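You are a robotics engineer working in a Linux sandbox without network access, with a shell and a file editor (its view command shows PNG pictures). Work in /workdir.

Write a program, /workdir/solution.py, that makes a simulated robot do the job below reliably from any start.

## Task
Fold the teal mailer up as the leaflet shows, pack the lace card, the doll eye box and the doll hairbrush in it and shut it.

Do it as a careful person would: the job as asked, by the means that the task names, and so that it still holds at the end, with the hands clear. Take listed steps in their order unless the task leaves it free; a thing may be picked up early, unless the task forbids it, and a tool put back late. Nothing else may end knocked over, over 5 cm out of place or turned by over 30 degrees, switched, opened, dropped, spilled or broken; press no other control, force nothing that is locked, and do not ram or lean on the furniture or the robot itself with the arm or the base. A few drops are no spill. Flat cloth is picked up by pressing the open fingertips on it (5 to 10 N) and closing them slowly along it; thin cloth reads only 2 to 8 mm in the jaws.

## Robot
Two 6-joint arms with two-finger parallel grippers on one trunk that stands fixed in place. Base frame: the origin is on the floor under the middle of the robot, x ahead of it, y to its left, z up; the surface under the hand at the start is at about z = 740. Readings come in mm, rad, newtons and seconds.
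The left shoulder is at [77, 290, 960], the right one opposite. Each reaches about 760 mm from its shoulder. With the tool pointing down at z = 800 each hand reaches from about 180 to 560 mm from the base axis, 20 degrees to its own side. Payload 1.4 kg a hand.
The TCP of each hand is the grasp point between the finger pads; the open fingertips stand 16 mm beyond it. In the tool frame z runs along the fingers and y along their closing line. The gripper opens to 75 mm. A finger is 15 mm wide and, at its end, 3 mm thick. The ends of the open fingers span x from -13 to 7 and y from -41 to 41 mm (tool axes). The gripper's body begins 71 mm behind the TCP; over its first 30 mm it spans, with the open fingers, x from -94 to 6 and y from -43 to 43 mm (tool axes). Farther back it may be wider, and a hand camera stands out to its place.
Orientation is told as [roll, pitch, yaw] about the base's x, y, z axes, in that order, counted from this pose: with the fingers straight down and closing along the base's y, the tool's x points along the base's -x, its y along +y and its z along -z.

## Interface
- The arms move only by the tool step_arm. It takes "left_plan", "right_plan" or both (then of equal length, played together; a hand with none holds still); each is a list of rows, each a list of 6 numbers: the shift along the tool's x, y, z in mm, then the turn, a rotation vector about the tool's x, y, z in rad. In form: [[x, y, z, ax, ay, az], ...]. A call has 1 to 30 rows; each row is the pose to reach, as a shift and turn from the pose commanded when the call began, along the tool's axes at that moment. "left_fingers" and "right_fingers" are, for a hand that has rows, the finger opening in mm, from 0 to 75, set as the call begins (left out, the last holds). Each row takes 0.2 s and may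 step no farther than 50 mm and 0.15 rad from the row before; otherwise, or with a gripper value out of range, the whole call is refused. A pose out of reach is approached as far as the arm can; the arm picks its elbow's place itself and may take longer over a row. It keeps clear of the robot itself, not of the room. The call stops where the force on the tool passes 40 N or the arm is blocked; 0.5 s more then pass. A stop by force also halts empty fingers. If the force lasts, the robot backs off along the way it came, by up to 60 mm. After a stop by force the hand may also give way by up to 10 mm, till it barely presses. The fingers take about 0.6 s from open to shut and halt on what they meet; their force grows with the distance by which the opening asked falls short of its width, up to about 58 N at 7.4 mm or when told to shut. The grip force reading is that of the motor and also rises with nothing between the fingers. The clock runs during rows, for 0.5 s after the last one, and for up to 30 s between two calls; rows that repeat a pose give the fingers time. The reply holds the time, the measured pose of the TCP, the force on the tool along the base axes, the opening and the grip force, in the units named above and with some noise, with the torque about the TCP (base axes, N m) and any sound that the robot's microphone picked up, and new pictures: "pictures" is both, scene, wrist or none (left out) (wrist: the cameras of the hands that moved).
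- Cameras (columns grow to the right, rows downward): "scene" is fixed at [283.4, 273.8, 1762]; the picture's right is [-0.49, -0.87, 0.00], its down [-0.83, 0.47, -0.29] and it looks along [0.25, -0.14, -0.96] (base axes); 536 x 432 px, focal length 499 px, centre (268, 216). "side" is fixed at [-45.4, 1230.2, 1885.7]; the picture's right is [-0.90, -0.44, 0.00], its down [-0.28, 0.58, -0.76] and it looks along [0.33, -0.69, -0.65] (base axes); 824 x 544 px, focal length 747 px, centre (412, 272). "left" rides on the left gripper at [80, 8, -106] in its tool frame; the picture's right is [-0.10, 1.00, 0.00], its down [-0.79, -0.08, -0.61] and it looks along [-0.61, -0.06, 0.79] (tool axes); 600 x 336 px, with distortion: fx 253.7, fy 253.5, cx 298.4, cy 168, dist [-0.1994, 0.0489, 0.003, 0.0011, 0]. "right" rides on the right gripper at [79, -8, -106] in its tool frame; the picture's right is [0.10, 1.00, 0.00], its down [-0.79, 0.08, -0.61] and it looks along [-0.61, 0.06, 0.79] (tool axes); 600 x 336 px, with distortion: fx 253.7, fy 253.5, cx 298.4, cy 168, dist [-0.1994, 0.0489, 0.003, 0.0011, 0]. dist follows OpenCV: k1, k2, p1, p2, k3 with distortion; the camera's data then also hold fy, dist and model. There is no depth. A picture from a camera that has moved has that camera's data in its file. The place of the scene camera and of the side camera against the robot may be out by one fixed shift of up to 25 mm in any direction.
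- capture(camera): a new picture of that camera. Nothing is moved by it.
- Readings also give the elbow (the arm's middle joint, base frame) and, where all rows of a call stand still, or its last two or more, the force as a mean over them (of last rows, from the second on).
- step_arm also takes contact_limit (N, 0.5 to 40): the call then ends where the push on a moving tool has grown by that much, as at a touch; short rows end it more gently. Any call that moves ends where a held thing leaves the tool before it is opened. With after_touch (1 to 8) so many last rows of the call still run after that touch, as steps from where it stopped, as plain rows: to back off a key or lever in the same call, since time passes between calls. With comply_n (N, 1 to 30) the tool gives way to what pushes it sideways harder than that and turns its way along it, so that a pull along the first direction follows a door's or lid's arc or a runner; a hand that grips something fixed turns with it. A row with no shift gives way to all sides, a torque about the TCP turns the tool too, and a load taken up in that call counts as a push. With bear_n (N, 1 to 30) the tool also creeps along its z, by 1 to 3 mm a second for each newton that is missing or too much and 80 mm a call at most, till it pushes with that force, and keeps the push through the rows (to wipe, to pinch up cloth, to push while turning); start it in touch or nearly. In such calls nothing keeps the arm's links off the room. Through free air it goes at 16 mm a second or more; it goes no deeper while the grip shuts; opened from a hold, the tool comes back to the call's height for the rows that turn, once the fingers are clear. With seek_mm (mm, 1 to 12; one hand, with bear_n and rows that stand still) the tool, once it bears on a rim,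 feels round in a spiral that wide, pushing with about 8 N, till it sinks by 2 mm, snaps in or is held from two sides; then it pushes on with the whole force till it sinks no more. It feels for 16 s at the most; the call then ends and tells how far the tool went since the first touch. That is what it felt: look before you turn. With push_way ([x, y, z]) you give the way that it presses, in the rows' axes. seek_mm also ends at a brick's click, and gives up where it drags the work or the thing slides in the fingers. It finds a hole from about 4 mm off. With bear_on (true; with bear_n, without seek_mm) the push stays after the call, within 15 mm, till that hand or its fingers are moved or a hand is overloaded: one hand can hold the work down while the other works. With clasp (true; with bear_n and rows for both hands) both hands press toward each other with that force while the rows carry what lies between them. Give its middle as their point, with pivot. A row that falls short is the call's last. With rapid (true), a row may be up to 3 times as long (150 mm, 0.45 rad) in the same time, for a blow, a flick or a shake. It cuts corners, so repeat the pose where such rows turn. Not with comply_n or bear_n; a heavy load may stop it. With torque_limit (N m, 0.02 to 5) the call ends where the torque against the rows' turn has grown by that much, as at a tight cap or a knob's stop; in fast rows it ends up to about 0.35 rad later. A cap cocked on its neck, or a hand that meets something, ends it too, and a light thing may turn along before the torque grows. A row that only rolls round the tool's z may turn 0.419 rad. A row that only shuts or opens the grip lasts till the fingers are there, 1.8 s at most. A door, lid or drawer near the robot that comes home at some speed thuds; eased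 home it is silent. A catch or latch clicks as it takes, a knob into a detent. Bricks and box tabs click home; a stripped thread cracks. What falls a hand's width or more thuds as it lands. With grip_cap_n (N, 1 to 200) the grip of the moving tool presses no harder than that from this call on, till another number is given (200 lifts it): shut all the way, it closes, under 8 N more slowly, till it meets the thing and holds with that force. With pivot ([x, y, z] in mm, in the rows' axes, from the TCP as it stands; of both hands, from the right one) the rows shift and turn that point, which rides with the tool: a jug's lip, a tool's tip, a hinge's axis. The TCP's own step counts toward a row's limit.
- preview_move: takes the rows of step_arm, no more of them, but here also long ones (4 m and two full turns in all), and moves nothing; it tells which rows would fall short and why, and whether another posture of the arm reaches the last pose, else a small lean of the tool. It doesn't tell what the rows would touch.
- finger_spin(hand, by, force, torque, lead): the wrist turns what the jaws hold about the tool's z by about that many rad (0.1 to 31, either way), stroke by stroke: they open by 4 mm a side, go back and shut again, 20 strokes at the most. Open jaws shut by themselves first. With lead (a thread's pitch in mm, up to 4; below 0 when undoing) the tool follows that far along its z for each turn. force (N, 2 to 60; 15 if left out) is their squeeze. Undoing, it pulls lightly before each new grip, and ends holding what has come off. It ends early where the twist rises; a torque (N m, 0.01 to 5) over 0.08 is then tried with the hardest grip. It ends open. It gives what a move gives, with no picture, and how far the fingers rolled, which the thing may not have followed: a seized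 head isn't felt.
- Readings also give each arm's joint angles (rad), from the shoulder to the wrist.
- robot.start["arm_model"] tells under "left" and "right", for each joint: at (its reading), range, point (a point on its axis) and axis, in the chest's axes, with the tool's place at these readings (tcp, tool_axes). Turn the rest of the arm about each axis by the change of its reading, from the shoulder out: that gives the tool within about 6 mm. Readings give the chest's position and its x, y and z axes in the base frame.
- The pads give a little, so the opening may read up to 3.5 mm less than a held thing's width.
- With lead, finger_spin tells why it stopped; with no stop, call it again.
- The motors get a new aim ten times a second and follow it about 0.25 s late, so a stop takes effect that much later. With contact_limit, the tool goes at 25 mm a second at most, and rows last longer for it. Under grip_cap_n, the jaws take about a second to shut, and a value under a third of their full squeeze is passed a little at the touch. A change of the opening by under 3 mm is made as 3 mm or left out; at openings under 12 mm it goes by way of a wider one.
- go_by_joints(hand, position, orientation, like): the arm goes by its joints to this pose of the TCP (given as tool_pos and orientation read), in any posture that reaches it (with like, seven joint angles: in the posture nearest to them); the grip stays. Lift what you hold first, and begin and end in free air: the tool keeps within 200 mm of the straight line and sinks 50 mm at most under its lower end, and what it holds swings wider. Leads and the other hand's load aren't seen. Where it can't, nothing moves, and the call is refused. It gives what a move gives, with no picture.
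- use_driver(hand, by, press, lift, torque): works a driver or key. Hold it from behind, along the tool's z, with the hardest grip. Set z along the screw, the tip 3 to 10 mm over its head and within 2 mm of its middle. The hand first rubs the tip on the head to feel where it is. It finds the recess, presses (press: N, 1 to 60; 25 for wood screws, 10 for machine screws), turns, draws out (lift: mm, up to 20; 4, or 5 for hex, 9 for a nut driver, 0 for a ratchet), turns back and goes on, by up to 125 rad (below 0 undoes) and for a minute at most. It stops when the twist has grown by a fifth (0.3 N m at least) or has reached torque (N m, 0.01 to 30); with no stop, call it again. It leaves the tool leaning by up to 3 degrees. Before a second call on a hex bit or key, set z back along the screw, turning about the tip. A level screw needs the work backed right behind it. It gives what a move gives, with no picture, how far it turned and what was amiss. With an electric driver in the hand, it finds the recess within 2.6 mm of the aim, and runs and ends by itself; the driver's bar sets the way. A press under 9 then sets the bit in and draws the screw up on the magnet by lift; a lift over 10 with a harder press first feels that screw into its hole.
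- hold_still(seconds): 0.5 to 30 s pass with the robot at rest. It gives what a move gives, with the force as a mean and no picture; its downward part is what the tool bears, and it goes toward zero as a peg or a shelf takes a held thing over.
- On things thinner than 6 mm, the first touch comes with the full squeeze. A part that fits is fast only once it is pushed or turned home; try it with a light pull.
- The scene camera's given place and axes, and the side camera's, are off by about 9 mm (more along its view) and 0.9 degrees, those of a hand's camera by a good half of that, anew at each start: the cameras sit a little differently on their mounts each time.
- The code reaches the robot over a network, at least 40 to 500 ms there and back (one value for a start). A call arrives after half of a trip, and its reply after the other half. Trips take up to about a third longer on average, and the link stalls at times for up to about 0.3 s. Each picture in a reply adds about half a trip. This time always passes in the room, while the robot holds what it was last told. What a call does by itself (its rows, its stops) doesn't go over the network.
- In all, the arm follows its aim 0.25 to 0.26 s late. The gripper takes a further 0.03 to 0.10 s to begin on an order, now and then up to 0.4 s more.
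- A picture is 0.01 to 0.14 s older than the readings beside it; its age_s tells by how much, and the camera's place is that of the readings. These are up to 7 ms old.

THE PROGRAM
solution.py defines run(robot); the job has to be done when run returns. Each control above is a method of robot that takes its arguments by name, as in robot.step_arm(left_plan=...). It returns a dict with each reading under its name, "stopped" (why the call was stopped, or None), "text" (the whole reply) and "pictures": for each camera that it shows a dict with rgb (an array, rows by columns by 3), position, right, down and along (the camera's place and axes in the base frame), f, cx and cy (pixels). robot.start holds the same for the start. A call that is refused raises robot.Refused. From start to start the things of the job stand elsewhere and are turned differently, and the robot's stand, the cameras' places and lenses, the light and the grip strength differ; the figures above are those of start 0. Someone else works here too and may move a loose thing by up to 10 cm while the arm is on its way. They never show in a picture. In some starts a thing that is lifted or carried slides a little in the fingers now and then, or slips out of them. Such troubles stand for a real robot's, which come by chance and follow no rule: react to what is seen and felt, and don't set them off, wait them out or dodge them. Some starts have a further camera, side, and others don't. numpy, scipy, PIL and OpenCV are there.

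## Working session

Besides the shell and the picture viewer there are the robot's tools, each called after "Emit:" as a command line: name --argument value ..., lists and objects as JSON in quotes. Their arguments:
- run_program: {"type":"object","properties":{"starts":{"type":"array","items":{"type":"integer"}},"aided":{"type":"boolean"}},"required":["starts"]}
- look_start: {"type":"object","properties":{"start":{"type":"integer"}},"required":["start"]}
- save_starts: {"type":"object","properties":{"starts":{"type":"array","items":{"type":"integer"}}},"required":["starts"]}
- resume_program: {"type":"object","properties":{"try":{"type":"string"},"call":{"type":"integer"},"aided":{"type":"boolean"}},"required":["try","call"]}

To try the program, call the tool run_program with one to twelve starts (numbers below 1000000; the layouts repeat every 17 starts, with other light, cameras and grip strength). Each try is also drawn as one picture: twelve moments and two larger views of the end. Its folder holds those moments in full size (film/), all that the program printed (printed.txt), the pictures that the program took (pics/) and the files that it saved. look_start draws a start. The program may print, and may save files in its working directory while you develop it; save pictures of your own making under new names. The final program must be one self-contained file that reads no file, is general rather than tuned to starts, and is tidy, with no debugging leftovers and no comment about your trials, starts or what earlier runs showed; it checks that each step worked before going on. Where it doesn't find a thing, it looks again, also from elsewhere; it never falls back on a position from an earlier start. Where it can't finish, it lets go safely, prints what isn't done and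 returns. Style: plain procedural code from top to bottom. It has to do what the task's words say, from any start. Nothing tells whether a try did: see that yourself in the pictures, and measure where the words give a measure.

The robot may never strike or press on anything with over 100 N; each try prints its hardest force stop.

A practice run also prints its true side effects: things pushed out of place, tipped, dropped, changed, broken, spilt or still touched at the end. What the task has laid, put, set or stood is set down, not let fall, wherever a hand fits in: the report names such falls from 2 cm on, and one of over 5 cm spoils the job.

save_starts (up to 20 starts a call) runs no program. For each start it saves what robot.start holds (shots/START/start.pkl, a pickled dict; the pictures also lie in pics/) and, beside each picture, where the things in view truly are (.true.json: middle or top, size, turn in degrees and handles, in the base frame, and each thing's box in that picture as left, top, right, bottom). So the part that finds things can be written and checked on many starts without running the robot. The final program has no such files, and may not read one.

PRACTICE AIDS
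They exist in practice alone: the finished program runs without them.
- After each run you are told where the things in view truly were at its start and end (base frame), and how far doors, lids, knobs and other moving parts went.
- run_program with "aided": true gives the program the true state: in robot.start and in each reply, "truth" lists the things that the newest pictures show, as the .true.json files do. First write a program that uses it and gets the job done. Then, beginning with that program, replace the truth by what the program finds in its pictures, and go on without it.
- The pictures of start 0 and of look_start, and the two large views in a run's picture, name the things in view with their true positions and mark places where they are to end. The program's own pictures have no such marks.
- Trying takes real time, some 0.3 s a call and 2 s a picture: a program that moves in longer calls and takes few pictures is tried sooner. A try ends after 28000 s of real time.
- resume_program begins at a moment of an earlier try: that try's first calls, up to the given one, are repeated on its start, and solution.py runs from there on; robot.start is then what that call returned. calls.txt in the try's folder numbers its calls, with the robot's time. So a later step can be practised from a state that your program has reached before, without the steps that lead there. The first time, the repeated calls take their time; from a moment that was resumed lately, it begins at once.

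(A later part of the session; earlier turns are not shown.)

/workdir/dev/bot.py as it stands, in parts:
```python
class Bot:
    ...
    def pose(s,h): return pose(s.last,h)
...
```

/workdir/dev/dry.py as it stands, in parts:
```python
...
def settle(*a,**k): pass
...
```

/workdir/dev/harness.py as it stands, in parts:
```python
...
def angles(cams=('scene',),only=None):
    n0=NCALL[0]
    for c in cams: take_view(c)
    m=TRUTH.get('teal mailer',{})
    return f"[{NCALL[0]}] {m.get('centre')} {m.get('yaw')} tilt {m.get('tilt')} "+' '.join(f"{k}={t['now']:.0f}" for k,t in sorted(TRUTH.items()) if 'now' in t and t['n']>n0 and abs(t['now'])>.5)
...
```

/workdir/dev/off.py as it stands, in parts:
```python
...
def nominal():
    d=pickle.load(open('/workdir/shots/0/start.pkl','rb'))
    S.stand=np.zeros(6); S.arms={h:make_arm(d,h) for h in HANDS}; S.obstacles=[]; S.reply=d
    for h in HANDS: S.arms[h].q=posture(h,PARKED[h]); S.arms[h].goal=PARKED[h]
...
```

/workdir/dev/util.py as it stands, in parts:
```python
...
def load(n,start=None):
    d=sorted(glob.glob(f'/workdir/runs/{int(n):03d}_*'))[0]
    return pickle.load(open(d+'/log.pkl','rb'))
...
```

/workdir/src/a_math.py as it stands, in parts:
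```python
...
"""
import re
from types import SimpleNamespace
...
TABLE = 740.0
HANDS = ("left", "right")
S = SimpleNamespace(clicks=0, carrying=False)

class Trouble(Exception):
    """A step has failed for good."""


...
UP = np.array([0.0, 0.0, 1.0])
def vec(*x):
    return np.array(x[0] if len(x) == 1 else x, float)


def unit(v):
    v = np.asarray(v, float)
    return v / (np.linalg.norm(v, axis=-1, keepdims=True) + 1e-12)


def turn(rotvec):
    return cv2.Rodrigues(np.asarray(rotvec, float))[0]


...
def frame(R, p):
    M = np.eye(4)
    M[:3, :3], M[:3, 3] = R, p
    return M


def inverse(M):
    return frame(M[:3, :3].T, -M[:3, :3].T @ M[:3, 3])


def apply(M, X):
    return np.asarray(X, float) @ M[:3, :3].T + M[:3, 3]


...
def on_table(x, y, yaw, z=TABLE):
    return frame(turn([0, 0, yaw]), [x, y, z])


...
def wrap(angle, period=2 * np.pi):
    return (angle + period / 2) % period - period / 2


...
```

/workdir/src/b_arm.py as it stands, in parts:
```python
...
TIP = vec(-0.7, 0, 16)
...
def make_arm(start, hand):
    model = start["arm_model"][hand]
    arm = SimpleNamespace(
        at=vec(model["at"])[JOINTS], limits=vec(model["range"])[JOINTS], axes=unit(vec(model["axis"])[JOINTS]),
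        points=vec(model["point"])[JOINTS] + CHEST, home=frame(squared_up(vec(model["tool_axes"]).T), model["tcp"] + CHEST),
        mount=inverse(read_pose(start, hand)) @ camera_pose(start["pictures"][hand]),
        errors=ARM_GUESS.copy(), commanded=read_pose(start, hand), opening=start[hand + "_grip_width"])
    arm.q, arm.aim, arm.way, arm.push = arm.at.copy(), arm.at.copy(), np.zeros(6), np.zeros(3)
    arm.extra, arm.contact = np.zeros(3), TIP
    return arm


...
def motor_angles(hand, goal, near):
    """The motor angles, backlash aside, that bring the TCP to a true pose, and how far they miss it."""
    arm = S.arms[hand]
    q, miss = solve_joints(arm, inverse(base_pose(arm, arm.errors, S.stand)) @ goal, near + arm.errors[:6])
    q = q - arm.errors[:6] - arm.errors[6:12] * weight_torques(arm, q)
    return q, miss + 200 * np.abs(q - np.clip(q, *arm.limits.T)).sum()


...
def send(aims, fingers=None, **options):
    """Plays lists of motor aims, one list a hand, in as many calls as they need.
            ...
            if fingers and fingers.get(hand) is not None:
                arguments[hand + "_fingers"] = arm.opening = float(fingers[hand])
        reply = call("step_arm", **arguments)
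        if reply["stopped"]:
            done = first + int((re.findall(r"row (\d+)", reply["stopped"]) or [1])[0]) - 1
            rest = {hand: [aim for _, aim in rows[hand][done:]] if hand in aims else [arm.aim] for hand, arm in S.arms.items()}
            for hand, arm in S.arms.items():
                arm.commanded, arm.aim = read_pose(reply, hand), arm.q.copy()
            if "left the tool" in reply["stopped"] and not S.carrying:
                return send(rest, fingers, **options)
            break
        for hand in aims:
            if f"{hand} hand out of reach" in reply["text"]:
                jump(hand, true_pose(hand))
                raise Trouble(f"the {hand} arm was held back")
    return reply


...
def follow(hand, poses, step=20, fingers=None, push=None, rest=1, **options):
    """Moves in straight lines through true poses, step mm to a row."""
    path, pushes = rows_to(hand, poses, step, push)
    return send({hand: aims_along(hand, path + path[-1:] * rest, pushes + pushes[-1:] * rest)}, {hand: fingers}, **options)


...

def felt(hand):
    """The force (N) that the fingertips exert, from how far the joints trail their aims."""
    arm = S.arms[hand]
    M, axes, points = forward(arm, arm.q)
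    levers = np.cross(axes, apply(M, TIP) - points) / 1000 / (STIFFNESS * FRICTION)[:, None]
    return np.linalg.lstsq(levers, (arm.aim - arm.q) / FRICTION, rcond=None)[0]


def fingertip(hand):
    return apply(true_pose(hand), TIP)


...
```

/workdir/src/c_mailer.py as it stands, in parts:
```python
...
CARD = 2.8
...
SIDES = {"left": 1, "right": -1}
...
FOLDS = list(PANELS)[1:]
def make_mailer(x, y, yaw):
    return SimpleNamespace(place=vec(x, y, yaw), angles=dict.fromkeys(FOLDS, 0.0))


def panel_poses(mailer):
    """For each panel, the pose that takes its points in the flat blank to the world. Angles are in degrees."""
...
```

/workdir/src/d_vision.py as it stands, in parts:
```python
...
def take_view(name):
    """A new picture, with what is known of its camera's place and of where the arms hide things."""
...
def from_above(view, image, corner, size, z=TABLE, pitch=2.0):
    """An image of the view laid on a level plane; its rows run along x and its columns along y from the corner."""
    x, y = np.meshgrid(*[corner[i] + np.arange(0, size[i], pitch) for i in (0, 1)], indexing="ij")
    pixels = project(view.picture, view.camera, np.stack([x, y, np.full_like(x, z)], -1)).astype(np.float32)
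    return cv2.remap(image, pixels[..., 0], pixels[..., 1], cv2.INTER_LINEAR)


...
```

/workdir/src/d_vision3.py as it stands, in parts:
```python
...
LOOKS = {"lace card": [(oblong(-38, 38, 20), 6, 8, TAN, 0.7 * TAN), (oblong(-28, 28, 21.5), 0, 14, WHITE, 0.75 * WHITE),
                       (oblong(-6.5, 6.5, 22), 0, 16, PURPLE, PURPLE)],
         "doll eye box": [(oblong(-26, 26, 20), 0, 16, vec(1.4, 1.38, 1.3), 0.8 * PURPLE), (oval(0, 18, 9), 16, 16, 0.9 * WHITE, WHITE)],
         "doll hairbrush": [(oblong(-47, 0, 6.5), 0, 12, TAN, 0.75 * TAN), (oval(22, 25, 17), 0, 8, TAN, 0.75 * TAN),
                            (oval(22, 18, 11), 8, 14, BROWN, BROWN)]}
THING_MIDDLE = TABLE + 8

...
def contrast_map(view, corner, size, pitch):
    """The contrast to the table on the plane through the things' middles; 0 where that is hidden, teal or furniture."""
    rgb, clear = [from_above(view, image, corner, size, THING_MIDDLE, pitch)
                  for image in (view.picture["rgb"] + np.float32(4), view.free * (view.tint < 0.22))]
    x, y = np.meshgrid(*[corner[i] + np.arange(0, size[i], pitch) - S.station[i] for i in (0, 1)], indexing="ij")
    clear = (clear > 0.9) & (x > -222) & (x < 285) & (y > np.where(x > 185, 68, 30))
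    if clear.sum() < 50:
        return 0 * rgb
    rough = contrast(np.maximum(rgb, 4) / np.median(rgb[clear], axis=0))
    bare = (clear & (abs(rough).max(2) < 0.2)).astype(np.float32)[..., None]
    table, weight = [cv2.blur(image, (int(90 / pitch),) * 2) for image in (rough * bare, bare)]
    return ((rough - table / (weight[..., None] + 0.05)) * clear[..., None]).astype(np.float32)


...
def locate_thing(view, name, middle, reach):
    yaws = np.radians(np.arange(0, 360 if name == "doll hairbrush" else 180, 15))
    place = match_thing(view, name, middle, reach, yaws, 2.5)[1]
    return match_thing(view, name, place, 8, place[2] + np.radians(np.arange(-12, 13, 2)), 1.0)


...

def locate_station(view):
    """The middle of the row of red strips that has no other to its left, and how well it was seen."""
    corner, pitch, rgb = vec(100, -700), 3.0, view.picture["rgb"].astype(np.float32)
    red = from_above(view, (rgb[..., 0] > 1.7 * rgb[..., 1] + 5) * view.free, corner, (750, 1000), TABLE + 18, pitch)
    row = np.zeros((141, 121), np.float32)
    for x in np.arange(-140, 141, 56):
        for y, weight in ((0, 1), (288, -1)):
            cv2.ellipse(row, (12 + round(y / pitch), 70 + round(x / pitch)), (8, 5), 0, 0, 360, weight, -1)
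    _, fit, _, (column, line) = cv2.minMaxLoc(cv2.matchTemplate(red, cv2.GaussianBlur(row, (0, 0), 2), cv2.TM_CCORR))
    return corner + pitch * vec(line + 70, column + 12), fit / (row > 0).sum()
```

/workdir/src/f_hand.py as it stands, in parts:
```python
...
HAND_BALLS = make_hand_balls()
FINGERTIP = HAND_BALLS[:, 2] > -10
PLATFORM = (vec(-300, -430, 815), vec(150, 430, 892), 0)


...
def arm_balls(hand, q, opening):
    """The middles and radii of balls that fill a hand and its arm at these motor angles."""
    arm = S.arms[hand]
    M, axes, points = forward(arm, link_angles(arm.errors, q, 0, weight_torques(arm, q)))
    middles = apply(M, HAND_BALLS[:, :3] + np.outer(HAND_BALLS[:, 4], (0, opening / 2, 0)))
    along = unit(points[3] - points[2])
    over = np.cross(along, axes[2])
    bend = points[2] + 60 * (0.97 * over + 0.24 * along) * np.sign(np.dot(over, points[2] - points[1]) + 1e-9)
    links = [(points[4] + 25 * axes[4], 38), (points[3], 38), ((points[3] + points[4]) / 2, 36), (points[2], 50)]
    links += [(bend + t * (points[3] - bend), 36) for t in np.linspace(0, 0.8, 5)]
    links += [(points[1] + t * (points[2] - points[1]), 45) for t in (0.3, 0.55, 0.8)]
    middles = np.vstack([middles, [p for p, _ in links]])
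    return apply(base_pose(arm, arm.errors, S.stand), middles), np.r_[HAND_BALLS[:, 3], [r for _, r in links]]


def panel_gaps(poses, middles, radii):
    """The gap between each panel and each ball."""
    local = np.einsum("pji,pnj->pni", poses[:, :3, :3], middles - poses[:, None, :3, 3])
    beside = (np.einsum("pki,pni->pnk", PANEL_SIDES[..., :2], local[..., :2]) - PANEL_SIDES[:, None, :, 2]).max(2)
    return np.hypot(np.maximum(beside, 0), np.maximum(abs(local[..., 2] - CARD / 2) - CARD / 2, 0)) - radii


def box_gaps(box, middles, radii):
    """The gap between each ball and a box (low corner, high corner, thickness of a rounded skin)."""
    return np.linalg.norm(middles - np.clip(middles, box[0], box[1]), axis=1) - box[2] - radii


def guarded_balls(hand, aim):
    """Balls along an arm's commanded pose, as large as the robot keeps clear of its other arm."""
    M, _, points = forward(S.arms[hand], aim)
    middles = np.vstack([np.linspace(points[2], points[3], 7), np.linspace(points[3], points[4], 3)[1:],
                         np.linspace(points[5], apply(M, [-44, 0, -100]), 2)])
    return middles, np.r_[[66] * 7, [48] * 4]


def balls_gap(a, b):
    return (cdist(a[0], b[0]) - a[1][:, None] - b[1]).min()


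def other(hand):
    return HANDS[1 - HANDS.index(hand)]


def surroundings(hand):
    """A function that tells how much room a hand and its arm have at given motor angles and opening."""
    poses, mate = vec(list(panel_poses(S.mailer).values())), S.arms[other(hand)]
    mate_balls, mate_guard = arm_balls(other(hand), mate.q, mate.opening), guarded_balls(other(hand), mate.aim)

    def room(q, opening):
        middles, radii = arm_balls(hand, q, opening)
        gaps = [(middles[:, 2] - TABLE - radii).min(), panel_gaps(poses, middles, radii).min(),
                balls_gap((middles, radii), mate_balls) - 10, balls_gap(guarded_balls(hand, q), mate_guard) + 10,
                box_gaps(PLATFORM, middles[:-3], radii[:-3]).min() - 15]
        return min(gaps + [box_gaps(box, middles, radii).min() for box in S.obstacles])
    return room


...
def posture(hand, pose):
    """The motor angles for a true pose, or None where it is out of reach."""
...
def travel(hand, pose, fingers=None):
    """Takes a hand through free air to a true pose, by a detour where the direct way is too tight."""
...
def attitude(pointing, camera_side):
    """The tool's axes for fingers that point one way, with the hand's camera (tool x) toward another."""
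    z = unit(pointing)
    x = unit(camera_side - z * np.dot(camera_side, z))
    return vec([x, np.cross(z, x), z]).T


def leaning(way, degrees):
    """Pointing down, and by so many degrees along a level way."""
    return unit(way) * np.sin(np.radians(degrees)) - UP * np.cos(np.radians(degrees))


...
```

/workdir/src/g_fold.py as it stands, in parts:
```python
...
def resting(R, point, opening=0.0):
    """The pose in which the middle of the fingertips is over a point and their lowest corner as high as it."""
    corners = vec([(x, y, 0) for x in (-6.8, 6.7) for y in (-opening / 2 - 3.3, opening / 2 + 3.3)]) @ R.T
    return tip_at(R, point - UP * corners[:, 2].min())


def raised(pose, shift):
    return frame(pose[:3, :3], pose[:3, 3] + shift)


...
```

View /workdir/tmp/a.png

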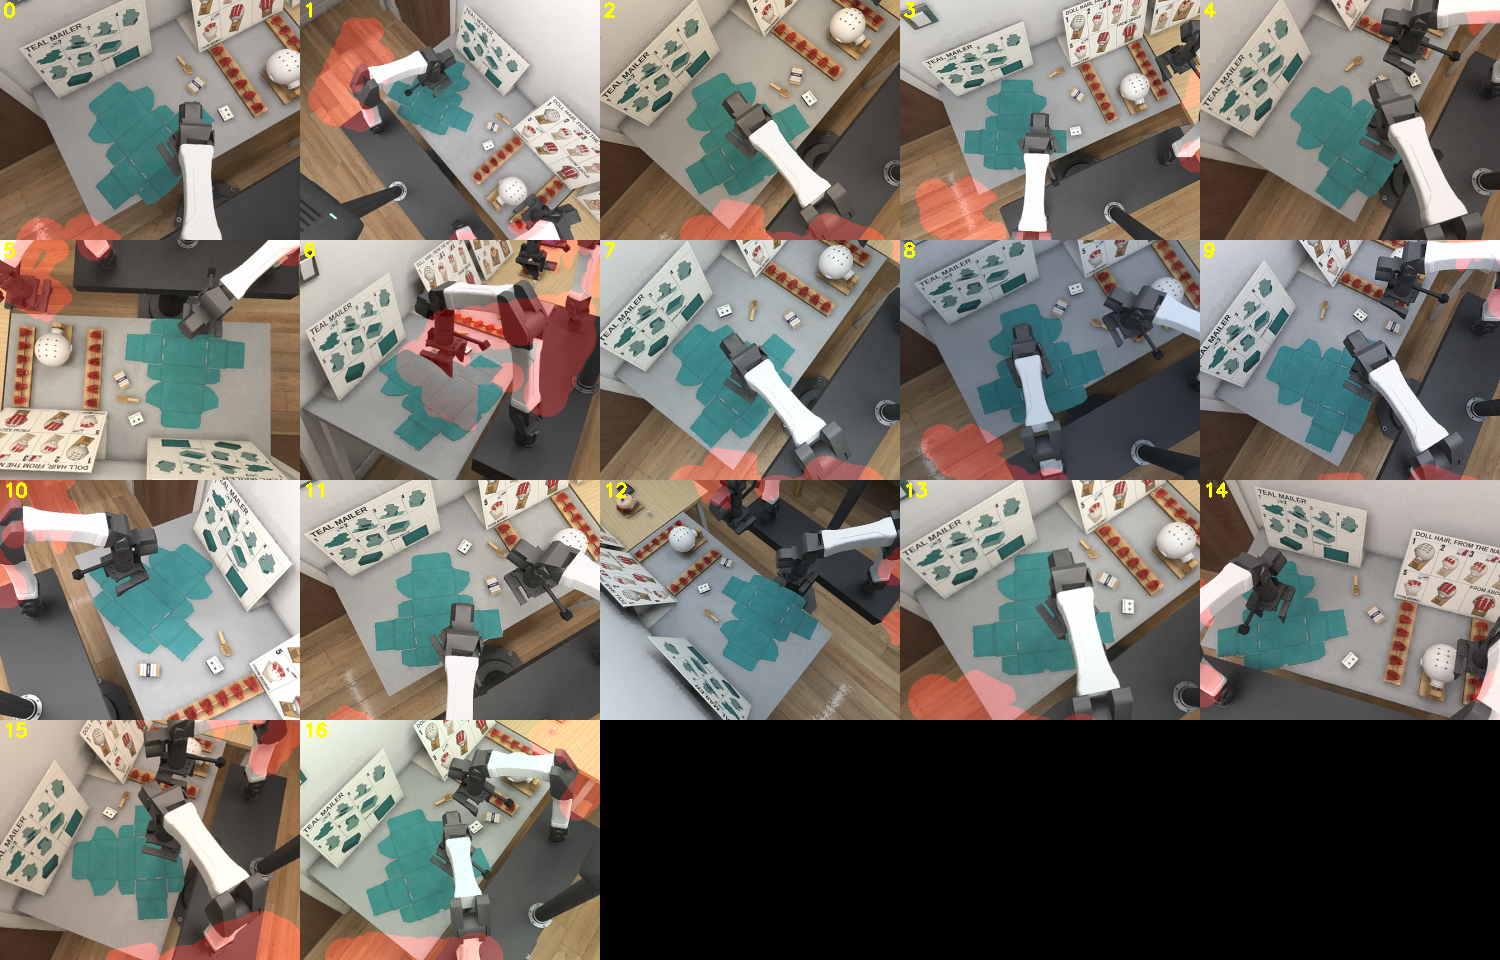

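```bash
cd /workdir; python3 - <<'E'
import re
def sub(f,a,b,n=1):
    s=open(f).read(); assert s.count(a)>=1,(f,a); open(f,'w').write(s.replace(a,b) if n==0 else s.replace(a,b,n))
# strip dev calls
for f in ('src/g_fold.py','src/h_walls.py','src/i_sides.py','src/k_lid.py'):
    out=[]
    for l in open(f).read().split('\n'):
        if re.match(r"\s*(rep|sync)\(",l) or re.match(r"\s*if angle in .*rep\(",l): continue
        out.append(re.sub(r"; (rep|sync)\(.*$","",l))
    open(f,'w').write('\n'.join(out))
sub('src/a_math.py','S = SimpleNamespace(clicks=0, carrying=False)','S = SimpleNamespace()')
sub('src/a_math.py','"""A step has failed for good."""','"""A step has gone wrong."""')
sub('src/b_arm.py','arm.extra, arm.contact = np.zeros(3), TIP','arm.extra, arm.contact, arm.load = np.zeros(3), TIP, np.zeros((0, 3))')
sub('src/b_arm.py','''            if "left the tool" in reply["stopped"] and not S.carrying:
                return send(rest, fingers, **options)
            break
''','''            if "left the tool" in reply["stopped"] and not any(len(arm.load) for arm in S.arms.values()):
                return send(rest, fingers, **options)
            raise Trouble(reply["stopped"])
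''')
s=open('src/b_arm.py').read(); a=s.index('\n\n\ndef felt'); b=s.index('def fingertip'); open('src/b_arm.py','w').write(s[:a]+'\n'+s[b:])
sub('src/f_hand.py','''    middles = apply(M, HAND_BALLS[:, :3] + np.outer(HAND_BALLS[:, 4], (0, opening / 2, 0)))
''','''    middles = apply(M, np.vstack([HAND_BALLS[:, :3] + np.outer(HAND_BALLS[:, 4], (0, opening / 2, 0)), arm.load]))
''')
sub('src/f_hand.py','np.r_[HAND_BALLS[:, 3], [r for _, r in links]]','np.r_[HAND_BALLS[:, 3], [THING_BALL] * len(arm.load), [r for _, r in links]]')
sub('src/f_hand.py','''FINGERTIP = HAND_BALLS[:, 2] > -10
''','''FINGERTIP = HAND_BALLS[:, 2] > -10
THING_BALL = 10.0
''')
sub('src/f_hand.py','''def surroundings(hand):
    """A function that tells how much room a hand and its arm have at given motor angles and opening."""
    poses, mate = vec(list(panel_poses(S.mailer).values())), S.arms[other(hand)]
    mate_balls, mate_guard = arm_balls(other(hand), mate.q, mate.opening), guarded_balls(other(hand), mate.aim)

    def room(q, opening):
        middles, radii = arm_balls(hand, q, opening)
        gaps = [(middles[:, 2] - TABLE - radii).min(), panel_gaps(poses, middles, radii).min(),
                balls_gap((middles, radii), mate_balls) - 10, balls_gap(guarded_balls(hand, q), mate_guard) + 10,
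                box_gaps(PLATFORM, middles[:-3], radii[:-3]).min() - 15]
''','''def thing_balls(name, place):
    """The middles of balls that fill a thing where it lies."""
    half = vec(SIZES[name]) / 2 - THING_BALL + 1
    return apply(on_table(*place), [(u, v, 8) for u in np.linspace(-half[0], half[0], 5) for v in (-half[1], half[1])])


def things_gap(middles, radii, but=None):
    gaps = [(cdist(thing_balls(name, place), middles) - radii).min() for name, place in S.things.items() if name != but]
    return min(gaps, default=np.inf) - THING_BALL


def surroundings(hand, target=None):
    """A function that tells how much room a hand and its arm have at given motor angles and opening.

    With a thing as their target, the fingers may touch that and the table.
    """
    poses, mate = vec(list(panel_poses(S.mailer).values())), S.arms[other(hand)]
    mate_balls, mate_guard = arm_balls(other(hand), mate.q, mate.opening), guarded_balls(other(hand), mate.aim)
    first = (HAND_BALLS[:, 2] > -35).sum() if target else 0

    def room(q, opening):
        middles, radii = arm_balls(hand, q, opening)
        gaps = [(middles[:, 2] - TABLE - radii)[first:].min(), panel_gaps(poses, middles, radii).min(), things_gap(middles, radii, target),
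                balls_gap((middles, radii), mate_balls) - 10, balls_gap(guarded_balls(hand, q), mate_guard) + 10,
                box_gaps(PLATFORM, middles[:-3], radii[:-3]).min() - 15]
''')
sub('src/d_vision3.py','THING_MIDDLE = TABLE + 8','SIZES = {"lace card": (76, 44), "doll eye box": (52, 40), "doll hairbrush": (94, 34)}\nTHING_MIDDLE = TABLE + 8')
s=open('src/d_vision3.py').read(); a=s.index('def locate_station')
open('src/d_vision3.py','w').write(s[:a]+'''def locate_station(views):
    """The middle of the row of red strips that has no other to its left, and how well it was seen."""
    corner, size, pitch, red, seen = vec(100, -700), (750, 1000), 3.0, 0, 0.01
    for view in views:
        rgb = view.picture["rgb"].astype(np.float32)
        red += from_above(view, (rgb[..., 0] > 1.7 * rgb[..., 1] + 5) * view.free, corner, size, TABLE + 18, pitch)
        seen += from_above(view, view.free, corner, size, TABLE + 18, pitch)
    row = np.zeros((141, 121), np.float32)
    for x in np.arange(-140, 141, 56):
        for y, weight in ((0, 1), (288, -1)):
            cv2.ellipse(row, (12 + round(y / pitch), 70 + round(x / pitch)), (8, 5), 0, 0, 360, weight, -1)
    _, fit, _, (column, line) = cv2.minMaxLoc(cv2.matchTemplate(red / seen, cv2.GaussianBlur(row, (0, 0), 2), cv2.TM_CCORR))
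    return corner + pitch * vec(line + 70, column + 12), fit / (row > 0).sum()


''')
E
cat > src/j_things.py <<'E'
# ---------------------------------------------------------------- moving the things

# Where each thing can be gripped: how far along it, the fingers' turn against it (degrees), its width there, and the cost.
GRIPS = {"lace card": [(0, 0, 44, 0)], "doll eye box": [(0, 0, 40, 0), (0, 90, 52, 2)], "doll hairbrush": [(-12, 0, 13, 0), (-28, 0, 13, 2)]}
SLOTS = {"lace card": (5, 44), "doll eye box": (0, -45), "doll hairbrush": (4, -1)}


def make_grasps(name):
    """Ways to grip a thing, the best first, with the hand's pose in the thing's frame. Those of cost 0 fit in the mailer."""
    grasps = []
    for (along, twist, width, cost), flip, skew, pitch, roll in product(
            GRIPS[name], (0, 180), (0, 15, -15, 30, -30, 42, -42, 54, -54), (27, 21, 33, 39, 44, 10, 0, -12), (0, 9, -9, 17, -17)):
        span = width / np.cos(np.radians(skew)) + 22 * np.tan(np.radians(abs(skew)))
        if span > 67 or span * np.sin(np.radians(abs(roll))) > 11 or (abs(skew) > 15 and along == -12):
            continue
        ahead = turn([0, 0, np.radians(twist + flip + skew)])[:, 0]
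        R, opening = turn(np.radians(roll) * ahead) @ attitude(leaning(ahead, pitch), -ahead), min(span + 26, 75)
        grasps.append(SimpleNamespace(
            hold=resting(R, vec(along, 0, 1.5) + pitch / 9 * ahead, opening), opening=opening, width=width, span=span, turn=twist + flip + skew,
            cost=cost + abs(skew) / 10 + abs(roll) / 5 + max(abs(pitch - 27) - 6, 0) / 7, rank=abs(pitch - 27) / 100))
    return sorted(grasps, key=lambda grasp: grasp.cost + grasp.rank)


def is_free(pose, opening, room):
    """Whether the right hand has room in a pose and can rise from there."""
    wrist = apply(pose, [-44, 0, -166]) - S.arms["right"].points[0]
    q = posture("right", pose) if np.hypot(*wrist[:2]) < 590 else None
    return q is not None and room(q, opening) > 4 and motor_angles("right", above(pose), q)[1] < 1


def above(pose, height=45):
    """A pose over another, drawn a little toward the arm's base."""
    return raised(pose, height * UP + 0.25 * height * unit((S.arms["right"].points[0] - pose[:3, 3]) * (1, 1, 0)))


def choose_grasp(name, place):
    room = surroundings("right", name)
    for grasp in make_grasps(name):
        if is_free(on_table(*place) @ grasp.hold, grasp.opening, room):
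            return grasp
    raise Trouble(f"there is no way to grip the {name}")


def spare_room(name, place, goal):
    """How far a thing in a place is from the mailer, on its way to a goal, and from where its right flap is taken up."""
    middles, gaps = thing_balls(name, place), []
    for stop in np.linspace(S.mailer.place, goal, 5):
        poses = vec(list(panel_poses(SimpleNamespace(place=stop, angles=S.mailer.angles)).values()))
        gaps.append(panel_gaps(poses, middles - 6 * UP, THING_BALL).min())
    if S.mailer.angles["right outer"] < 45:
        gaps.append(box_gaps((vec(-68, -300, 0), vec(62, -240, 20), 0), apply(inverse(on_table(*goal)), middles), THING_BALL).min())
    return min(gaps)


def choose_spot(name, grasp, goal):
    """A place on the table where a thing is out of the way and easy to grip again."""
    base, ranked = S.arms["right"].points[0], []
    for x, y, offset in product(np.arange(max(S.station[0] - 195, 220), 641, 12), np.arange(S.station[1] + 60, 0, 12), (0, -0.3, 0.3, -0.6, 0.6)):
        heading, reach = np.arctan2(y - base[1], x - base[0]), np.hypot(x - base[0], y - base[1])
        place = vec(x, y, heading + offset - np.radians(grasp.turn))
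        middles = thing_balls(name, place)
        gap = min([things_gap(middles, THING_BALL, name) - 8, middles[:, 0].min() - S.station[0] + 230] +
                  [box_gaps(box, middles, THING_BALL).min() for box in S.obstacles])
        if gap > 8 and 230 < reach < 600:
            ranked.append((min(gap, 22) - abs(reach - 430) / 25 - 4 * abs(offset), place))
    room = surroundings("right", name)
    for needed in (22, 12):
        for _, place in sorted(ranked, key=lambda row: -row[0]):
            if spare_room(name, place, goal) > needed and is_free(on_table(*place) @ grasp.hold, grasp.span + 14, room):
                return place
    raise Trouble(f"there is no room to put the {name} aside")
E
sed -i 's/^import re$/import re\nfrom itertools import product/' src/a_math.py
cat >> dev/off.py <<'E'
def shot_truth(s):
    import json
    T={}
    for f in glob.glob(f'/workdir/shots/{s}/pics/*.true.json'):
        dd=json.load(open(f)); dd=dd if isinstance(dd,list) else dd.get('things',dd)
        for t in dd: T[t['name']]=t
    return T
E
sed -i 's/S.obstacles=\[\]; S.reply=d$/S.obstacles=[]; S.reply=d; S.things={}/' dev/off.py
python3 - <<'E'
exec(open('/workdir/dev/off.py').read())
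for s in range(17):
    T=shot_truth(s); print(s,[ (k,t['centre'][:2]) for k,t in T.items() if 'strip' in k or 'head' in k or 'board' in k][:3])
E
```

```text
0 [('pinned hair strip', [441.0, -546.0])]
1 [('pinned hair strip', [453.0, -496.0])]
2 [('pinned hair strip', [559.0, -496.0])]
3 [('pinned hair strip', [559.0, -496.0])]
4 [('pinned hair strip', [391.0, -408.0])]
5 [('pinned hair strip', [335.0, -646.0])]
6 [('pinned hair strip', [397.0, -546.0])]
7 [('pinned hair strip', [503.0, -546.0])]
8 [('pinned hair strip', [335.0, -258.0])]
9 [('pinned hair strip', [553.0, -308.0])]
10 [('pinned hair strip', [447.0, -496.0])]
11 [('pinned hair strip', [497.0, -308.0])]
12 [('pinned hair strip', [441.0, -408.0])]
13 [('pinned hair strip', [565.0, -496.0])]
14 [('pinned hair strip', [453.0, -496.0])]
15 [('pinned hair strip', [397.0, -308.0])]
16 [('pinned hair strip', [285.0, -358.0])]
```

```bash
cd /workdir; cat >> dev/off.py <<'E'
STATIONS=[(525,-258),(425,-208),(475,-208),(475,-208),(475,-408),(475,-358),(425,-258),(475,-258),(475,-258),(525,-308),(475,-208),(525,-308),(525,-408),(425,-208),(425,-208),(425,-308),(425,-358)]
def layout(s):
    nominal(); T=shot_truth(s); S.station=vec(STATIONS[s]); m=T['teal mailer']
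    S.obstacles=[(vec(lo)+(*S.station,TABLE),vec(hi)+(*S.station,TABLE),r) for lo,hi,r in FURNITURE]
    S.mailer=make_mailer(m['centre'][0]-3.5,m['centre'][1]+4,np.radians(m['yaw']+90))
    S.things={k:vec(*T[k]['centre'][:2],np.radians(T[k]['yaw'])) for k in LOOKS}
    for h in HANDS: S.arms[h].aim=S.arms[h].q
BOXED=dict(front=88,back=88,**{f'{s} {n}':90 for s in SIDES for n in ('outer','top','inner','front ear','back ear')},**{'left wing':27})
E
cat > tmp/t3.py <<'E'
exec(open('/workdir/dev/off.py').read())
def desc(g,place):
    R=(on_table(*place)@g.hold)[:3,:3]; return f"c{g.cost:.1f} t{g.turn}"
for s in map(int,sys.argv[1:]) if len(sys.argv)>1 else range(17):
    layout(s); goal=vec(min(379,S.station[0]-57),113,0); row=f'{s:2d}'; t0=time.time()
    def stage(k,goal):
        g=choose_grasp(k,S.things[k]); p=choose_spot(k,g,goal); r=f" {k[-4:]} {desc(g,S.things[k])}->{p[0]:.0f},{p[1]:.0f} ({spare_room(k,p,goal):.0f});"; S.things[k]=p; return r
    for k in sorted(LOOKS,key=lambda k:S.things[k][0]):
        if spare_room(k,S.things[k],goal)<9:
            try: row+=stage(k,goal)
            except Trouble as e: row+=f' !!{e}'
    row+=' || '; S.mailer=make_mailer(385,105,0); S.mailer.angles.update(BOXED)
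    for k in list(LOOKS):
        try:
            for i in range(3):
                g=choose_grasp(k,S.things[k])
                if g.cost==0: break
                row+=stage(k,S.mailer.place)
            else: row+=' !!never clean'
        except Trouble as e: row+=f' !!{e}'
        del S.things[k]
    print(row,'%.0fs'%(time.time()-t0))
E
python3 tmp/t3.py
```

```text
 0  box c0.0 t180->498,-174 (28); ||  card c1.5 t-15->426,-78 (44); rush c1.6 t180->462,-150 (126); 3s
 1  box c0.0 t180->254,-100 (24); card c0.0 t180->506,-88 (22); rush c3.3 t-15->614,-88 (32); ||  rush c1.8 t0->422,-64 (32); 5s
 2  box c0.0 t0->544,-124 (61); card c0.0 t0->616,-76 (17); rush c0.0 t180->496,-76 (12); ||  5s
 3  box c0.0 t0->592,-124 (57); ||  rush c8.3 t126->424,-76 (33); rush c3.4 t180->412,-100 (70); 8s
 4 card c0.0 t0->484,-324 (107); ||  1s
 5 ||   box c2.0 t90->460,-142 (119); 1s
 6  box c0.0 t0->614,-126 (64); card c0.0 t0->494,-90 (23); ||   box c1.5 t-15->446,-114 (90); 3s
 7 card c0.0 t180->508,-162 (25); rush c1.8 t0->616,-114 (53);  box c4.6 t-30->520,-78 (22); ||  5s
 8 rush c0.0 t0->520,-174 (30); card c3.0 t210->508,-90 (26); ||   box c1.8 t180->412,-78 (55); 4s
 9 card c0.0 t180->618,-224 (104); ||  rush c8.4 t150->474,-188 (152); 5s
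10 !!there is no room to put the lace card aside rush c1.5 t165->604,-112 (27); ||  !!there is no way to grip the lace card 7s
11 card c0.0 t0->486,-224 (23); ||   box c2.9 t270->414,-56 (31);  box c1.8 t0->474,-188 (170); 2s
12 ||  rush c3.3 t165->486,-240 (213); 3s
13  box c0.0 t0->230,-100 (23); !!there is no room to put the lace card aside ||  4s
14  box c0.0 t0->254,-100 (24); rush c0.9 t180->614,-76 (22); ||  3s
15 ||  0s
16  box c0.0 t180->446,-238 (32); ||  1s
```

```bash
cd /workdir; cat > tmp/t4.py <<'E'
exec(open('/workdir/dev/off.py').read())
for s in (10,13):
    layout(s); S.things={}; k='lace card'; g=make_grasps(k)[0]; room=surroundings('right',k); goal=vec(min(379,S.station[0]-57),113,0)
    print('layout',s,'rows x, cols y:',list(range(-420,-30,20)))
    for x in range(220,661,20):
        row=''
        for y in range(-420,-30,20):
            best=-9
            for off in np.radians(np.arange(-90,91,15)):
                p=vec(x,y,np.arctan2(y+300,x-60)+off); m=thing_balls(k,p)
                gap=min([box_gaps(b,m,10).min() for b in S.obstacles]+[m[:,0].min()-S.station[0]+230])
                if gap<8: continue
                sr=spare_room(k,p,goal)
                if sr<10: continue
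                q=posture('right',on_table(*p)@g.hold)
                if q is not None: best=max(best,min(room(q,70),sr))
            row+='%3d'%best if best>0 else '  .'
        print(x,row)
E
python3 tmp/t4.py
```

```text
layout 10 rows x, cols y: [-420, -400, -380, -360, -340, -320, -300, -280, -260, -240, -220, -200, -180, -160, -140, -120, -100, -80, -60, -40]
220   .  .  .  .  .  .  .  .  .  .  .  .  .  .  .  .  .  .  .  .
240   .  .  .  .  .  .  .  .  .  .  .  .  .  .  .  .  .  .  .  .
260   .  .  .  .  .  .  .  .  .  .  .  .  .  .  .  .  .  .  .  .
280   .  .  .  .  .  .  .  .  .  .  .  .  .  .  .  .  .  .  .  .
300   .  .  .  .  .  .  .  .  .  .  .  .  .  .  .  .  .  .  .  .
320   .  .  .  .  .  .  .  .  .  .  .  .  .  .  .  .  .  .  .  .
340   .  .  .  .  .  .  .  .  .  .  .  .  .  .  .  .  .  .  .  .
360   .  .  .  .  .  .  .  .  .  .  .  .  .  .  .  .  .  .  .  .
380   .  .  .  .  .  .  .  .  .  .  .  .  .  .  .  .  .  .  .  .
400   .  .  .  .  .  .  .  .  .  .  .  .  .  .  .  .  .  .  .  .
420   .  .  .  .  .  .  .  .  .  .  .  .  .  .  .  .  .  .  .  .
440   .  .  .  .  .  .  .  .  .  .  .  .  .  .  .  .  .  .  .  .
460   .  .  .  .  .  .  .  .  .  .  .  .  .  .  .  .  .  .  .  .
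480   .  .  .  .  .  .  .  .  .  .  .  .  .  .  .  .  .  .  .  .
500   .  .  .  .  .  .  .  .  .  .  .  .  .  .  . 12  .  .  .  .
520   .  5  0  .  .  0  6  .  .  .  .  .  .  .  . 15 14  .  .  .
540   . 24 20 17 16 19 23  .  .  .  .  .  .  .  . 25 24 10  .  .
560   . 33 30 30 30 30 35  .  .  .  .  .  .  .  . 29 27 20  .  .
580   . 15 14 14 15 16 18  .  .  .  .  .  .  .  . 20 32 18  .  .
600   .  .  .  .  .  .  .  .  .  .  .  .  .  .  . 12 20 14  .  .
620   .  .  .  .  .  .  .  .  .  .  .  .  .  .  .  .  . 11  .  .
640   .  .  .  .  .  .  .  .  .  .  .  .  .  .  .  .  .  .  .  .
660   .  .  .  .  .  .  .  .  .  .  .  .  .  .  .  .  .  .  .  .
layout 13 rows x, cols y: [-420, -400, -380, -360, -340, -320, -300, -280, -260, -240, -220, -200, -180, -160, -140, -120, -100, -80, -60, -40]
220   .  .  .  .  .  .  .  .  .  .  .  .  .  .  .  .  .  .  .  .
240   .  .  .  .  .  .  .  .  .  .  .  .  .  .  . 17  .  .  .  .
260   .  .  .  .  .  .  .  .  .  .  .  .  .  .  .  .  .  .  .  .
280   .  .  .  .  .  .  .  .  .  .  .  .  .  .  .  .  .  .  .  .
300   .  .  .  .  .  .  .  .  .  .  .  .  .  .  .  .  .  .  .  .
320   .  .  .  .  .  .  .  .  .  .  .  .  .  .  .  .  .  .  .  .
340   .  .  .  .  .  .  .  .  .  .  .  .  .  .  .  .  .  .  .  .
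360   .  .  .  .  .  .  .  .  .  .  .  .  .  .  .  .  .  .  .  .
380   .  .  .  .  .  .  .  .  .  .  .  .  .  .  .  .  .  .  .  .
400   .  .  .  .  .  .  .  .  .  .  .  .  .  .  .  .  .  .  .  .
420   .  .  .  .  .  .  .  .  .  .  .  .  .  .  .  .  .  .  .  .
440   .  .  .  .  .  .  .  .  .  .  .  .  .  .  .  .  .  .  .  .
460   .  .  .  .  .  .  .  .  .  .  .  .  .  .  .  .  .  .  .  .
480   . 15 10  7  6 10 15  .  .  .  .  .  .  .  . 25 21 11  .  .
500   . 34 29 27 26 29 29  .  .  .  .  .  .  .  . 31 32 18  .  .
520   . 26 24 24 25 26 28  .  .  .  .  .  .  .  . 27 34 17  .  .
540   .  6  4  4  5  6  8  .  .  .  .  .  .  .  . 17 29 21  .  .
560   .  .  .  .  .  .  .  .  .  .  .  .  .  .  .  5 14 13  .  .
580   .  .  .  .  .  .  .  .  .  .  .  .  .  .  .  .  .  6  .  .
600   .  .  .  .  .  .  .  .  .  .  .  .  .  .  .  .  .  2  .  .
620   .  .  .  .  .  .  .  .  .  .  .  .  .  .  .  .  .  1  .  .
640   .  .  .  .  .  .  .  .  .  .  .  .  .  .  .  .  .  .  .  .
660   .  .  .  .  .  .  .  .  .  .  .  .  .  .  .  .  .  .  .  .
```

```bash
cd /workdir; python3 - <<'E'
def sub(f,a,b):
    s=open(f).read(); assert s.count(a)==1,(f,a,s.count(a)); open(f,'w').write(s.replace(a,b))
s=open('src/j_things.py').read(); a=s.index('def spare_room')
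s=s[:a]+'''def spare_room(middles, goal):
    """How far balls on the table are from the mailer, on its way to a goal, and from where its right flap is taken up."""
    stops = [SimpleNamespace(place=place, angles=S.mailer.angles) for place in np.linspace(S.mailer.place, goal, 5)]
    gaps = [panel_gaps(vec(list(panel_poses(stop).values())), middles - 6 * UP, THING_BALL).min(0) for stop in stops]
    if S.mailer.angles["right outer"] < 45:
        gaps.append(box_gaps((vec(-68, -300, 0), vec(62, -240, 20), 0), apply(inverse(on_table(*goal)), middles), THING_BALL))
    return np.min(gaps, 0)


def choose_spot(name, grasp, goal):
    """A place on the table where a thing is out of the way and easy to grip again."""
    base, ranked, room = S.arms["right"].points[0], [], surroundings("right", name)
    others = np.vstack([thing_balls(n, place) for n, place in S.things.items() if n != name] + [1e4 * UP])
    for x in np.arange(S.station[0] - 195, 641, 12):
        rows = vec(list(product([x], np.arange(S.station[1] - 200, -20, 12), np.radians([0, 17, -17, 35, -35, 60, -60, 90, -90]))))
        places = np.c_[rows[:, :2], np.arctan2(rows[:, 1] - base[1], x - base[0]) + rows[:, 2] - np.radians(grasp.turn)]
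        middles, reach = np.vstack([thing_balls(name, place) for place in places]), np.hypot(x - base[0], rows[:, 1] - base[1])
        gaps = [cdist(middles, others).min(1) - 30, middles[:, 0] - S.station[0] + 228, spare_room(middles, goal) - 5]
        gaps = np.min(gaps + [box_gaps(box, middles, THING_BALL) for box in S.obstacles], 0).reshape(len(rows), -1).min(1)
        merits = np.minimum(gaps, 18) + np.minimum(gaps, 70) / 10 - abs(reach - 430) / 30 - 4 * abs(rows[:, 2])
        ranked += [(merit, place) for merit, place, gap in zip(merits, places, gaps) if gap > 7]
    for _, place in sorted(ranked, key=lambda row: -row[0]):
        if is_free(on_table(*place) @ grasp.hold, grasp.span + 14, room):
            return place
    raise Trouble(f"there is no room to put the {name} aside")


def approach(name):
    """Brings the open right hand over a thing, looking until that stays where it is. Gives the grasp."""
    grasp = None
    for _ in range(5):
        if name not in S.things:
            find_things([name])
        planned = S.things[name]
        grasp = choose_grasp(name, planned)
        travel("right", above(on_table(*planned) @ grasp.hold), 75)
        view = take_view("right")
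        fit, place = locate_thing(view, name, planned, 25)
        if fit < SURE:
            fit, place = locate_thing(view, name, planned, 120)
        if fit < SURE:
            del S.things[name]
            continue
        if name != "doll hairbrush":
            place[2] = planned[2] + wrap(place[2] - planned[2], np.pi)
        S.things[name] = place
        near = np.hypot(*(place - planned)[:2]) < 14 and abs(wrap(place[2] - planned[2])) < 0.25
        if near and is_free(on_table(*place) @ grasp.hold, grasp.opening, surroundings("right", name)):
            return grasp
    raise Trouble(f"the {name} was not found again from close by")


def pick_up(name, grasp):
    pose, arm = on_table(*S.things[name]) @ grasp.hold, S.arms["right"]
    follow("right", [above(pose, 22)], step=10, fingers=grasp.opening)
    settle("right", 1.5)
    follow("right", [raised(pose, 10 * UP), pose], step=5, push=[0 * UP, -1.5 * UP])
    if fingertip("right")[2] > apply(pose, TIP)[2] + 6:
        raise Trouble(f"the fingers came down on the {name}")
    follow("right", [pose], fingers=0, push=-1.5 * UP, rest=8, grip_cap_n=14)
    if not grasp.width - 7 < S.reply["right_grip_width"] < grasp.span + 7:
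        raise Trouble(f"the fingers did not close on the {name}")
    arm.load = apply(inverse(pose), thing_balls(name, S.things.pop(name)))
    follow("right", [pose, raised(pose, 12 * UP), above(pose)], step=9)


def put_down(name, pose, height):
    """Lowers what the right hand holds from a height to a pose, lets go of it and rises again."""
    width = S.reply["right_grip_width"]
    follow("right", [raised(pose, 14 * UP)], step=12)
    settle("right", 1.5)
    follow("right", [pose], step=4, push=-UP)
    S.arms["right"].load = np.zeros((0, 3))
    follow("right", [pose], fingers=width + 13, rest=3, grip_cap_n=200)
    follow("right", [raised(pose, 22 * UP), height], step=10)


def put_aside(name, grasp, goal):
    place = choose_spot(name, grasp, goal)
    pick_up(name, grasp)
    pose = on_table(*place) @ grasp.hold
    travel("right", above(pose))
    put_down(name, pose, above(pose))
    S.things[name] = place


def put_in(name, grasp):
    pick_up(name, grasp)
    u, v = SLOTS[name]
    pose = on_table(*S.mailer.place) @ on_table(u, v, -np.radians(grasp.turn), CARD) @ grasp.hold
    travel("right", raised(pose, 98 * UP))
    make_sure("right")
    put_down(name, pose, raised(pose, 98 * UP))
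'''
open('src/j_things.py','w').write(s)
sub('src/d_vision3.py','(y > np.where(x > 185, 68, 30))','((y > np.where(x > 185, 68, 30)) | ((abs(x - 85) < 90) & (abs(y + 145) < 105)))')
sub('src/d_vision3.py','THING_MIDDLE = TABLE + 8','THING_MIDDLE, SURE = TABLE + 8, 0.55')
E
sed -i 's/spare_room(k,p,goal)/spare_room(thing_balls(k,p),goal).min()/; s/spare_room(k,S.things\[k\],goal)/spare_room(thing_balls(k,S.things[k]),goal).min()/' tmp/t3.py; python3 tmp/t3.py
cat > tmp/t5.py <<'E'
exec(open('/workdir/dev/off.py').read())
layout(2); S.things={}
for pl in ((385,105,0),(375,93,-4),(395,120,4)):
  for lid in (0,8):
    S.mailer=make_mailer(pl[0],pl[1],np.radians(pl[2])); S.mailer.angles.update(BOXED,lid=lid); row=f'{pl} {lid}'
    for k in LOOKS:
      for g in make_grasps(k):
        if g.cost>0 or g.turn: continue
        u,v=SLOTS[k]; pose=on_table(*S.mailer.place) @ on_table(u, v, -np.radians(g.turn), CARD) @ g.hold; w=(99,'')
        for z in (0,20,50,98):
            p=raised(pose,z*UP); q=posture('right',p); m,r=arm_balls('right',q,g.width+11); G=panel_gaps(vec(list(panel_poses(S.mailer).values())),m,r)[1:].min(1); w=min(w,(round(G.min()),FOLDS[G.argmin()][:8]))
        row+=f' {w[0]} {w[1]},'
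      row+=' |'
    print(row)
E
python3 tmp/t5.py
```

```text
 0  box c0.0 t180->510,-170 (36); ||  card c1.5 t-15->414,-98 (64); rush c1.6 t180->450,-122 (96); 9s
 1  box c0.0 t180->506,-348 (148); card c0.0 t180->518,-120 (32); rush c3.3 t-15->626,-72 (27); ||  rush c1.5 t-15->434,-84 (48); 14s
 2  box c0.0 t0->556,-348 (169); card c0.0 t0->520,-108 (39); rush c0.0 t180->580,-288 (124); ||  8s
 3  box c0.0 t0->556,-348 (169); ||  rush c8.3 t126->424,-84 (41); rush c2.7 t180->436,-84 (55); rush c2.7 t180->436,-84 (55); !!never clean 18s
 4 card c0.0 t0->460,-308 (93); ||  4s
 5 ||   box c2.0 t90->448,-114 (90); 4s
 6  box c0.0 t0->506,-398 (194); card c0.0 t0->638,-110 (51); ||  6s
 7 card c0.0 t180->520,-170 (38); rush c1.8 t0->556,-398 (192);  box c3.4 t0->496,-98 (27); ||  10s
 8 rush c0.0 t0->520,-170 (30); card c3.0 t210->544,-398 (194); ||   box c1.8 t180->388,-98 (75); 10s
 9 card c0.0 t180->594,-424 (240); ||  rush c8.4 t150->462,-148 (111); 9s
10 card c0.0 t0->556,-348 (157); rush c1.5 t165->640,-84 (34); ||  5s
11 card c0.0 t0->534,-160 (52); ||   box c2.9 t270->462,-148 (125); 6s
12 ||  rush c3.3 t165->486,-236 (210); 5s
13  box c0.0 t0->506,-348 (148); card c0.0 t180->230,-120 (26); ||  6s
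14  box c0.0 t0->506,-348 (148); rush c0.9 t180->626,-72 (25); ||  6s
15 ||  0s
16  box c0.0 t180->506,-498 (275); ||  4sTraceback (most recent call last):
  File "/workdir/tmp/t5.py", line 11, in <module>
    p=raised(pose,z*UP); q=posture('right',p); m,r=arm_balls('right',q,g.width+11); G=panel_gaps(vec(list(panel_poses(S.mailer).values())),m,r)[1:].min(1); w=min(w,(round(G.min()),FOLDS[G.argmin()][:8]))
                                                   ~~~~~~~~~^^^^^^^^^^^^^^^^^^^^^^
  File "/workdir/src/f_hand.py", line 37, in arm_balls
    M, axes, points = forward(arm, link_angles(arm.errors, q, 0, weight_torques(arm, q)))
                                                                 ~~~~~~~~~~~~~~^^^^^^^^
  File "/workdir/src/b_arm.py", line 60, in weight_torques
    M, axes, points = forward(arm, q)
                      ~~~~~~~^^^^^^^^
  File "/workdir/src/b_arm.py", line 40, in forward
    R = turn(arm.axes[i] * (q[i] - arm.at[i]))
                            ~^^^
TypeError: 'NoneType' object is not subscriptable
```

```bash
cd /workdir; python3 - <<'E'
def sub(f,a,b):
    s=open(f).read(); assert s.count(a)==1,(f,a,s.count(a)); open(f,'w').write(s.replace(a,b))
sub('src/j_things.py','- abs(reach - 430) / 30 - 4 * abs(rows[:, 2])','- abs(reach - 430) / 30 - 4 * abs(rows[:, 2]) - 9 * (rows[:, 1] < S.station[1])')
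sub('src/j_things.py','''    for _, place in sorted(ranked, key=lambda row: -row[0]):
        if is_free(on_table(*place) @ grasp.hold, grasp.span + 14, room):
            return place
    raise Trouble(f"there is no room to put the {name} aside")
''','''    ranked = [place for _, place in sorted(ranked, key=lambda row: -row[0])]
    fitting = [later for later in make_grasps(name) if later.cost == 0]
    for places, laters in ((ranked[:120], fitting), (ranked, [grasp])):
        for place in places:
            if is_free(on_table(*place) @ grasp.hold, grasp.span + 14, room):
                if any(is_free(on_table(*place) @ later.hold, later.opening + 6, room) for later in laters):
                    return place
    raise Trouble(f"there is no room to put the {name} aside")
''')
E
sed -i 's/make_mailer(385,105,0)/make_mailer(390,80,-.05)/' tmp/t3.py; python3 tmp/t3.py 1 2 3 7 8 10 13 14
sed -i 's/((385,105,0),(375,93,-4),(395,120,4))/((395,85,-6),(400,92,-3),(385,70,0),(378,64,-4))/; s/q=posture(.right.,p); m,r/q=posture("right",p)\n            if q is None: w=(-99,"reach"); continue\n            m,r/' tmp/t5.py; python3 tmp/t5.py
```

```text
 1  box c0.0 t180->254,-96 (24); card c0.0 t180->518,-120 (32); rush c3.3 t-15->626,-72 (27); ||  rush c1.5 t-15->566,-48 (78); 17s
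 2  box c0.0 t0->556,-108 (45); card c0.0 t0->556,-348 (157); rush c0.0 t180->484,-108 (21); ||  rush c1.8 t180->496,-96 (55); 12s
 3  box c0.0 t0->592,-120 (53); ||  rush c8.3 t126->556,-48 (89); 8s
 7 card c0.0 t180->520,-170 (38); rush c1.8 t0->508,-86 (24);  box c3.4 t0->640,-110 (50); ||  11s
 8 rush c0.0 t0->520,-170 (30); card c3.0 t210->508,-86 (22); ||  card c1.5 t195->364,-122 (72);  box c1.8 t180->376,-122 (75); 16s
10 card c0.0 t0->556,-348 (157); rush c1.5 t165->640,-84 (34); ||  6s
13  box c0.0 t0->506,-348 (148); card c0.0 t180->230,-108 (19); ||  6s
14  box c0.0 t0->254,-96 (24); rush c0.9 t180->626,-72 (25); ||  7s
(395, 85, -6) 0 -1 left inn, -99 reach, -2 left inn, | -1 right in, 0 right in, -1 right in, | 14 front, 13 lid, 7 front, |
(395, 85, -6) 8 -5 tuck, -99 reach, -2 left inn, | -1 right in, -10 tuck, -1 right in, | 8 tuck, -2 tuck, 7 front, |
(400, 92, -3) 0 -1 left inn, -99 reach, -2 left inn, | -1 right in, 0 right in, -1 right in, | 14 front, 13 lid, 7 front, |
(400, 92, -3) 8 -5 tuck, -99 reach, -2 left inn, | -1 right in, -10 tuck, -1 right in, | 8 tuck, -2 tuck, 7 front, |
(385, 70, 0) 0 -1 left inn, -1 left inn, -2 left inn, | -1 right in, 0 right in, -1 right in, | 14 front, 13 lid, 7 front, |
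(385, 70, 0) 8 -5 tuck, -14 tuck, -2 left inn, | -1 right in, -10 tuck, -1 right in, | 8 tuck, -2 tuck, 7 front, |
(378, 64, -4) 0 -1 left inn, -1 left inn, -2 left inn, | -1 right in, 0 right in, -1 right in, | 14 front, 13 lid, 7 front, |
(378, 64, -4) 8 -5 tuck, -14 tuck, -2 left inn, | -1 right in, -10 tuck, -1 right in, | 8 tuck, -2 tuck, 7 front, |
```

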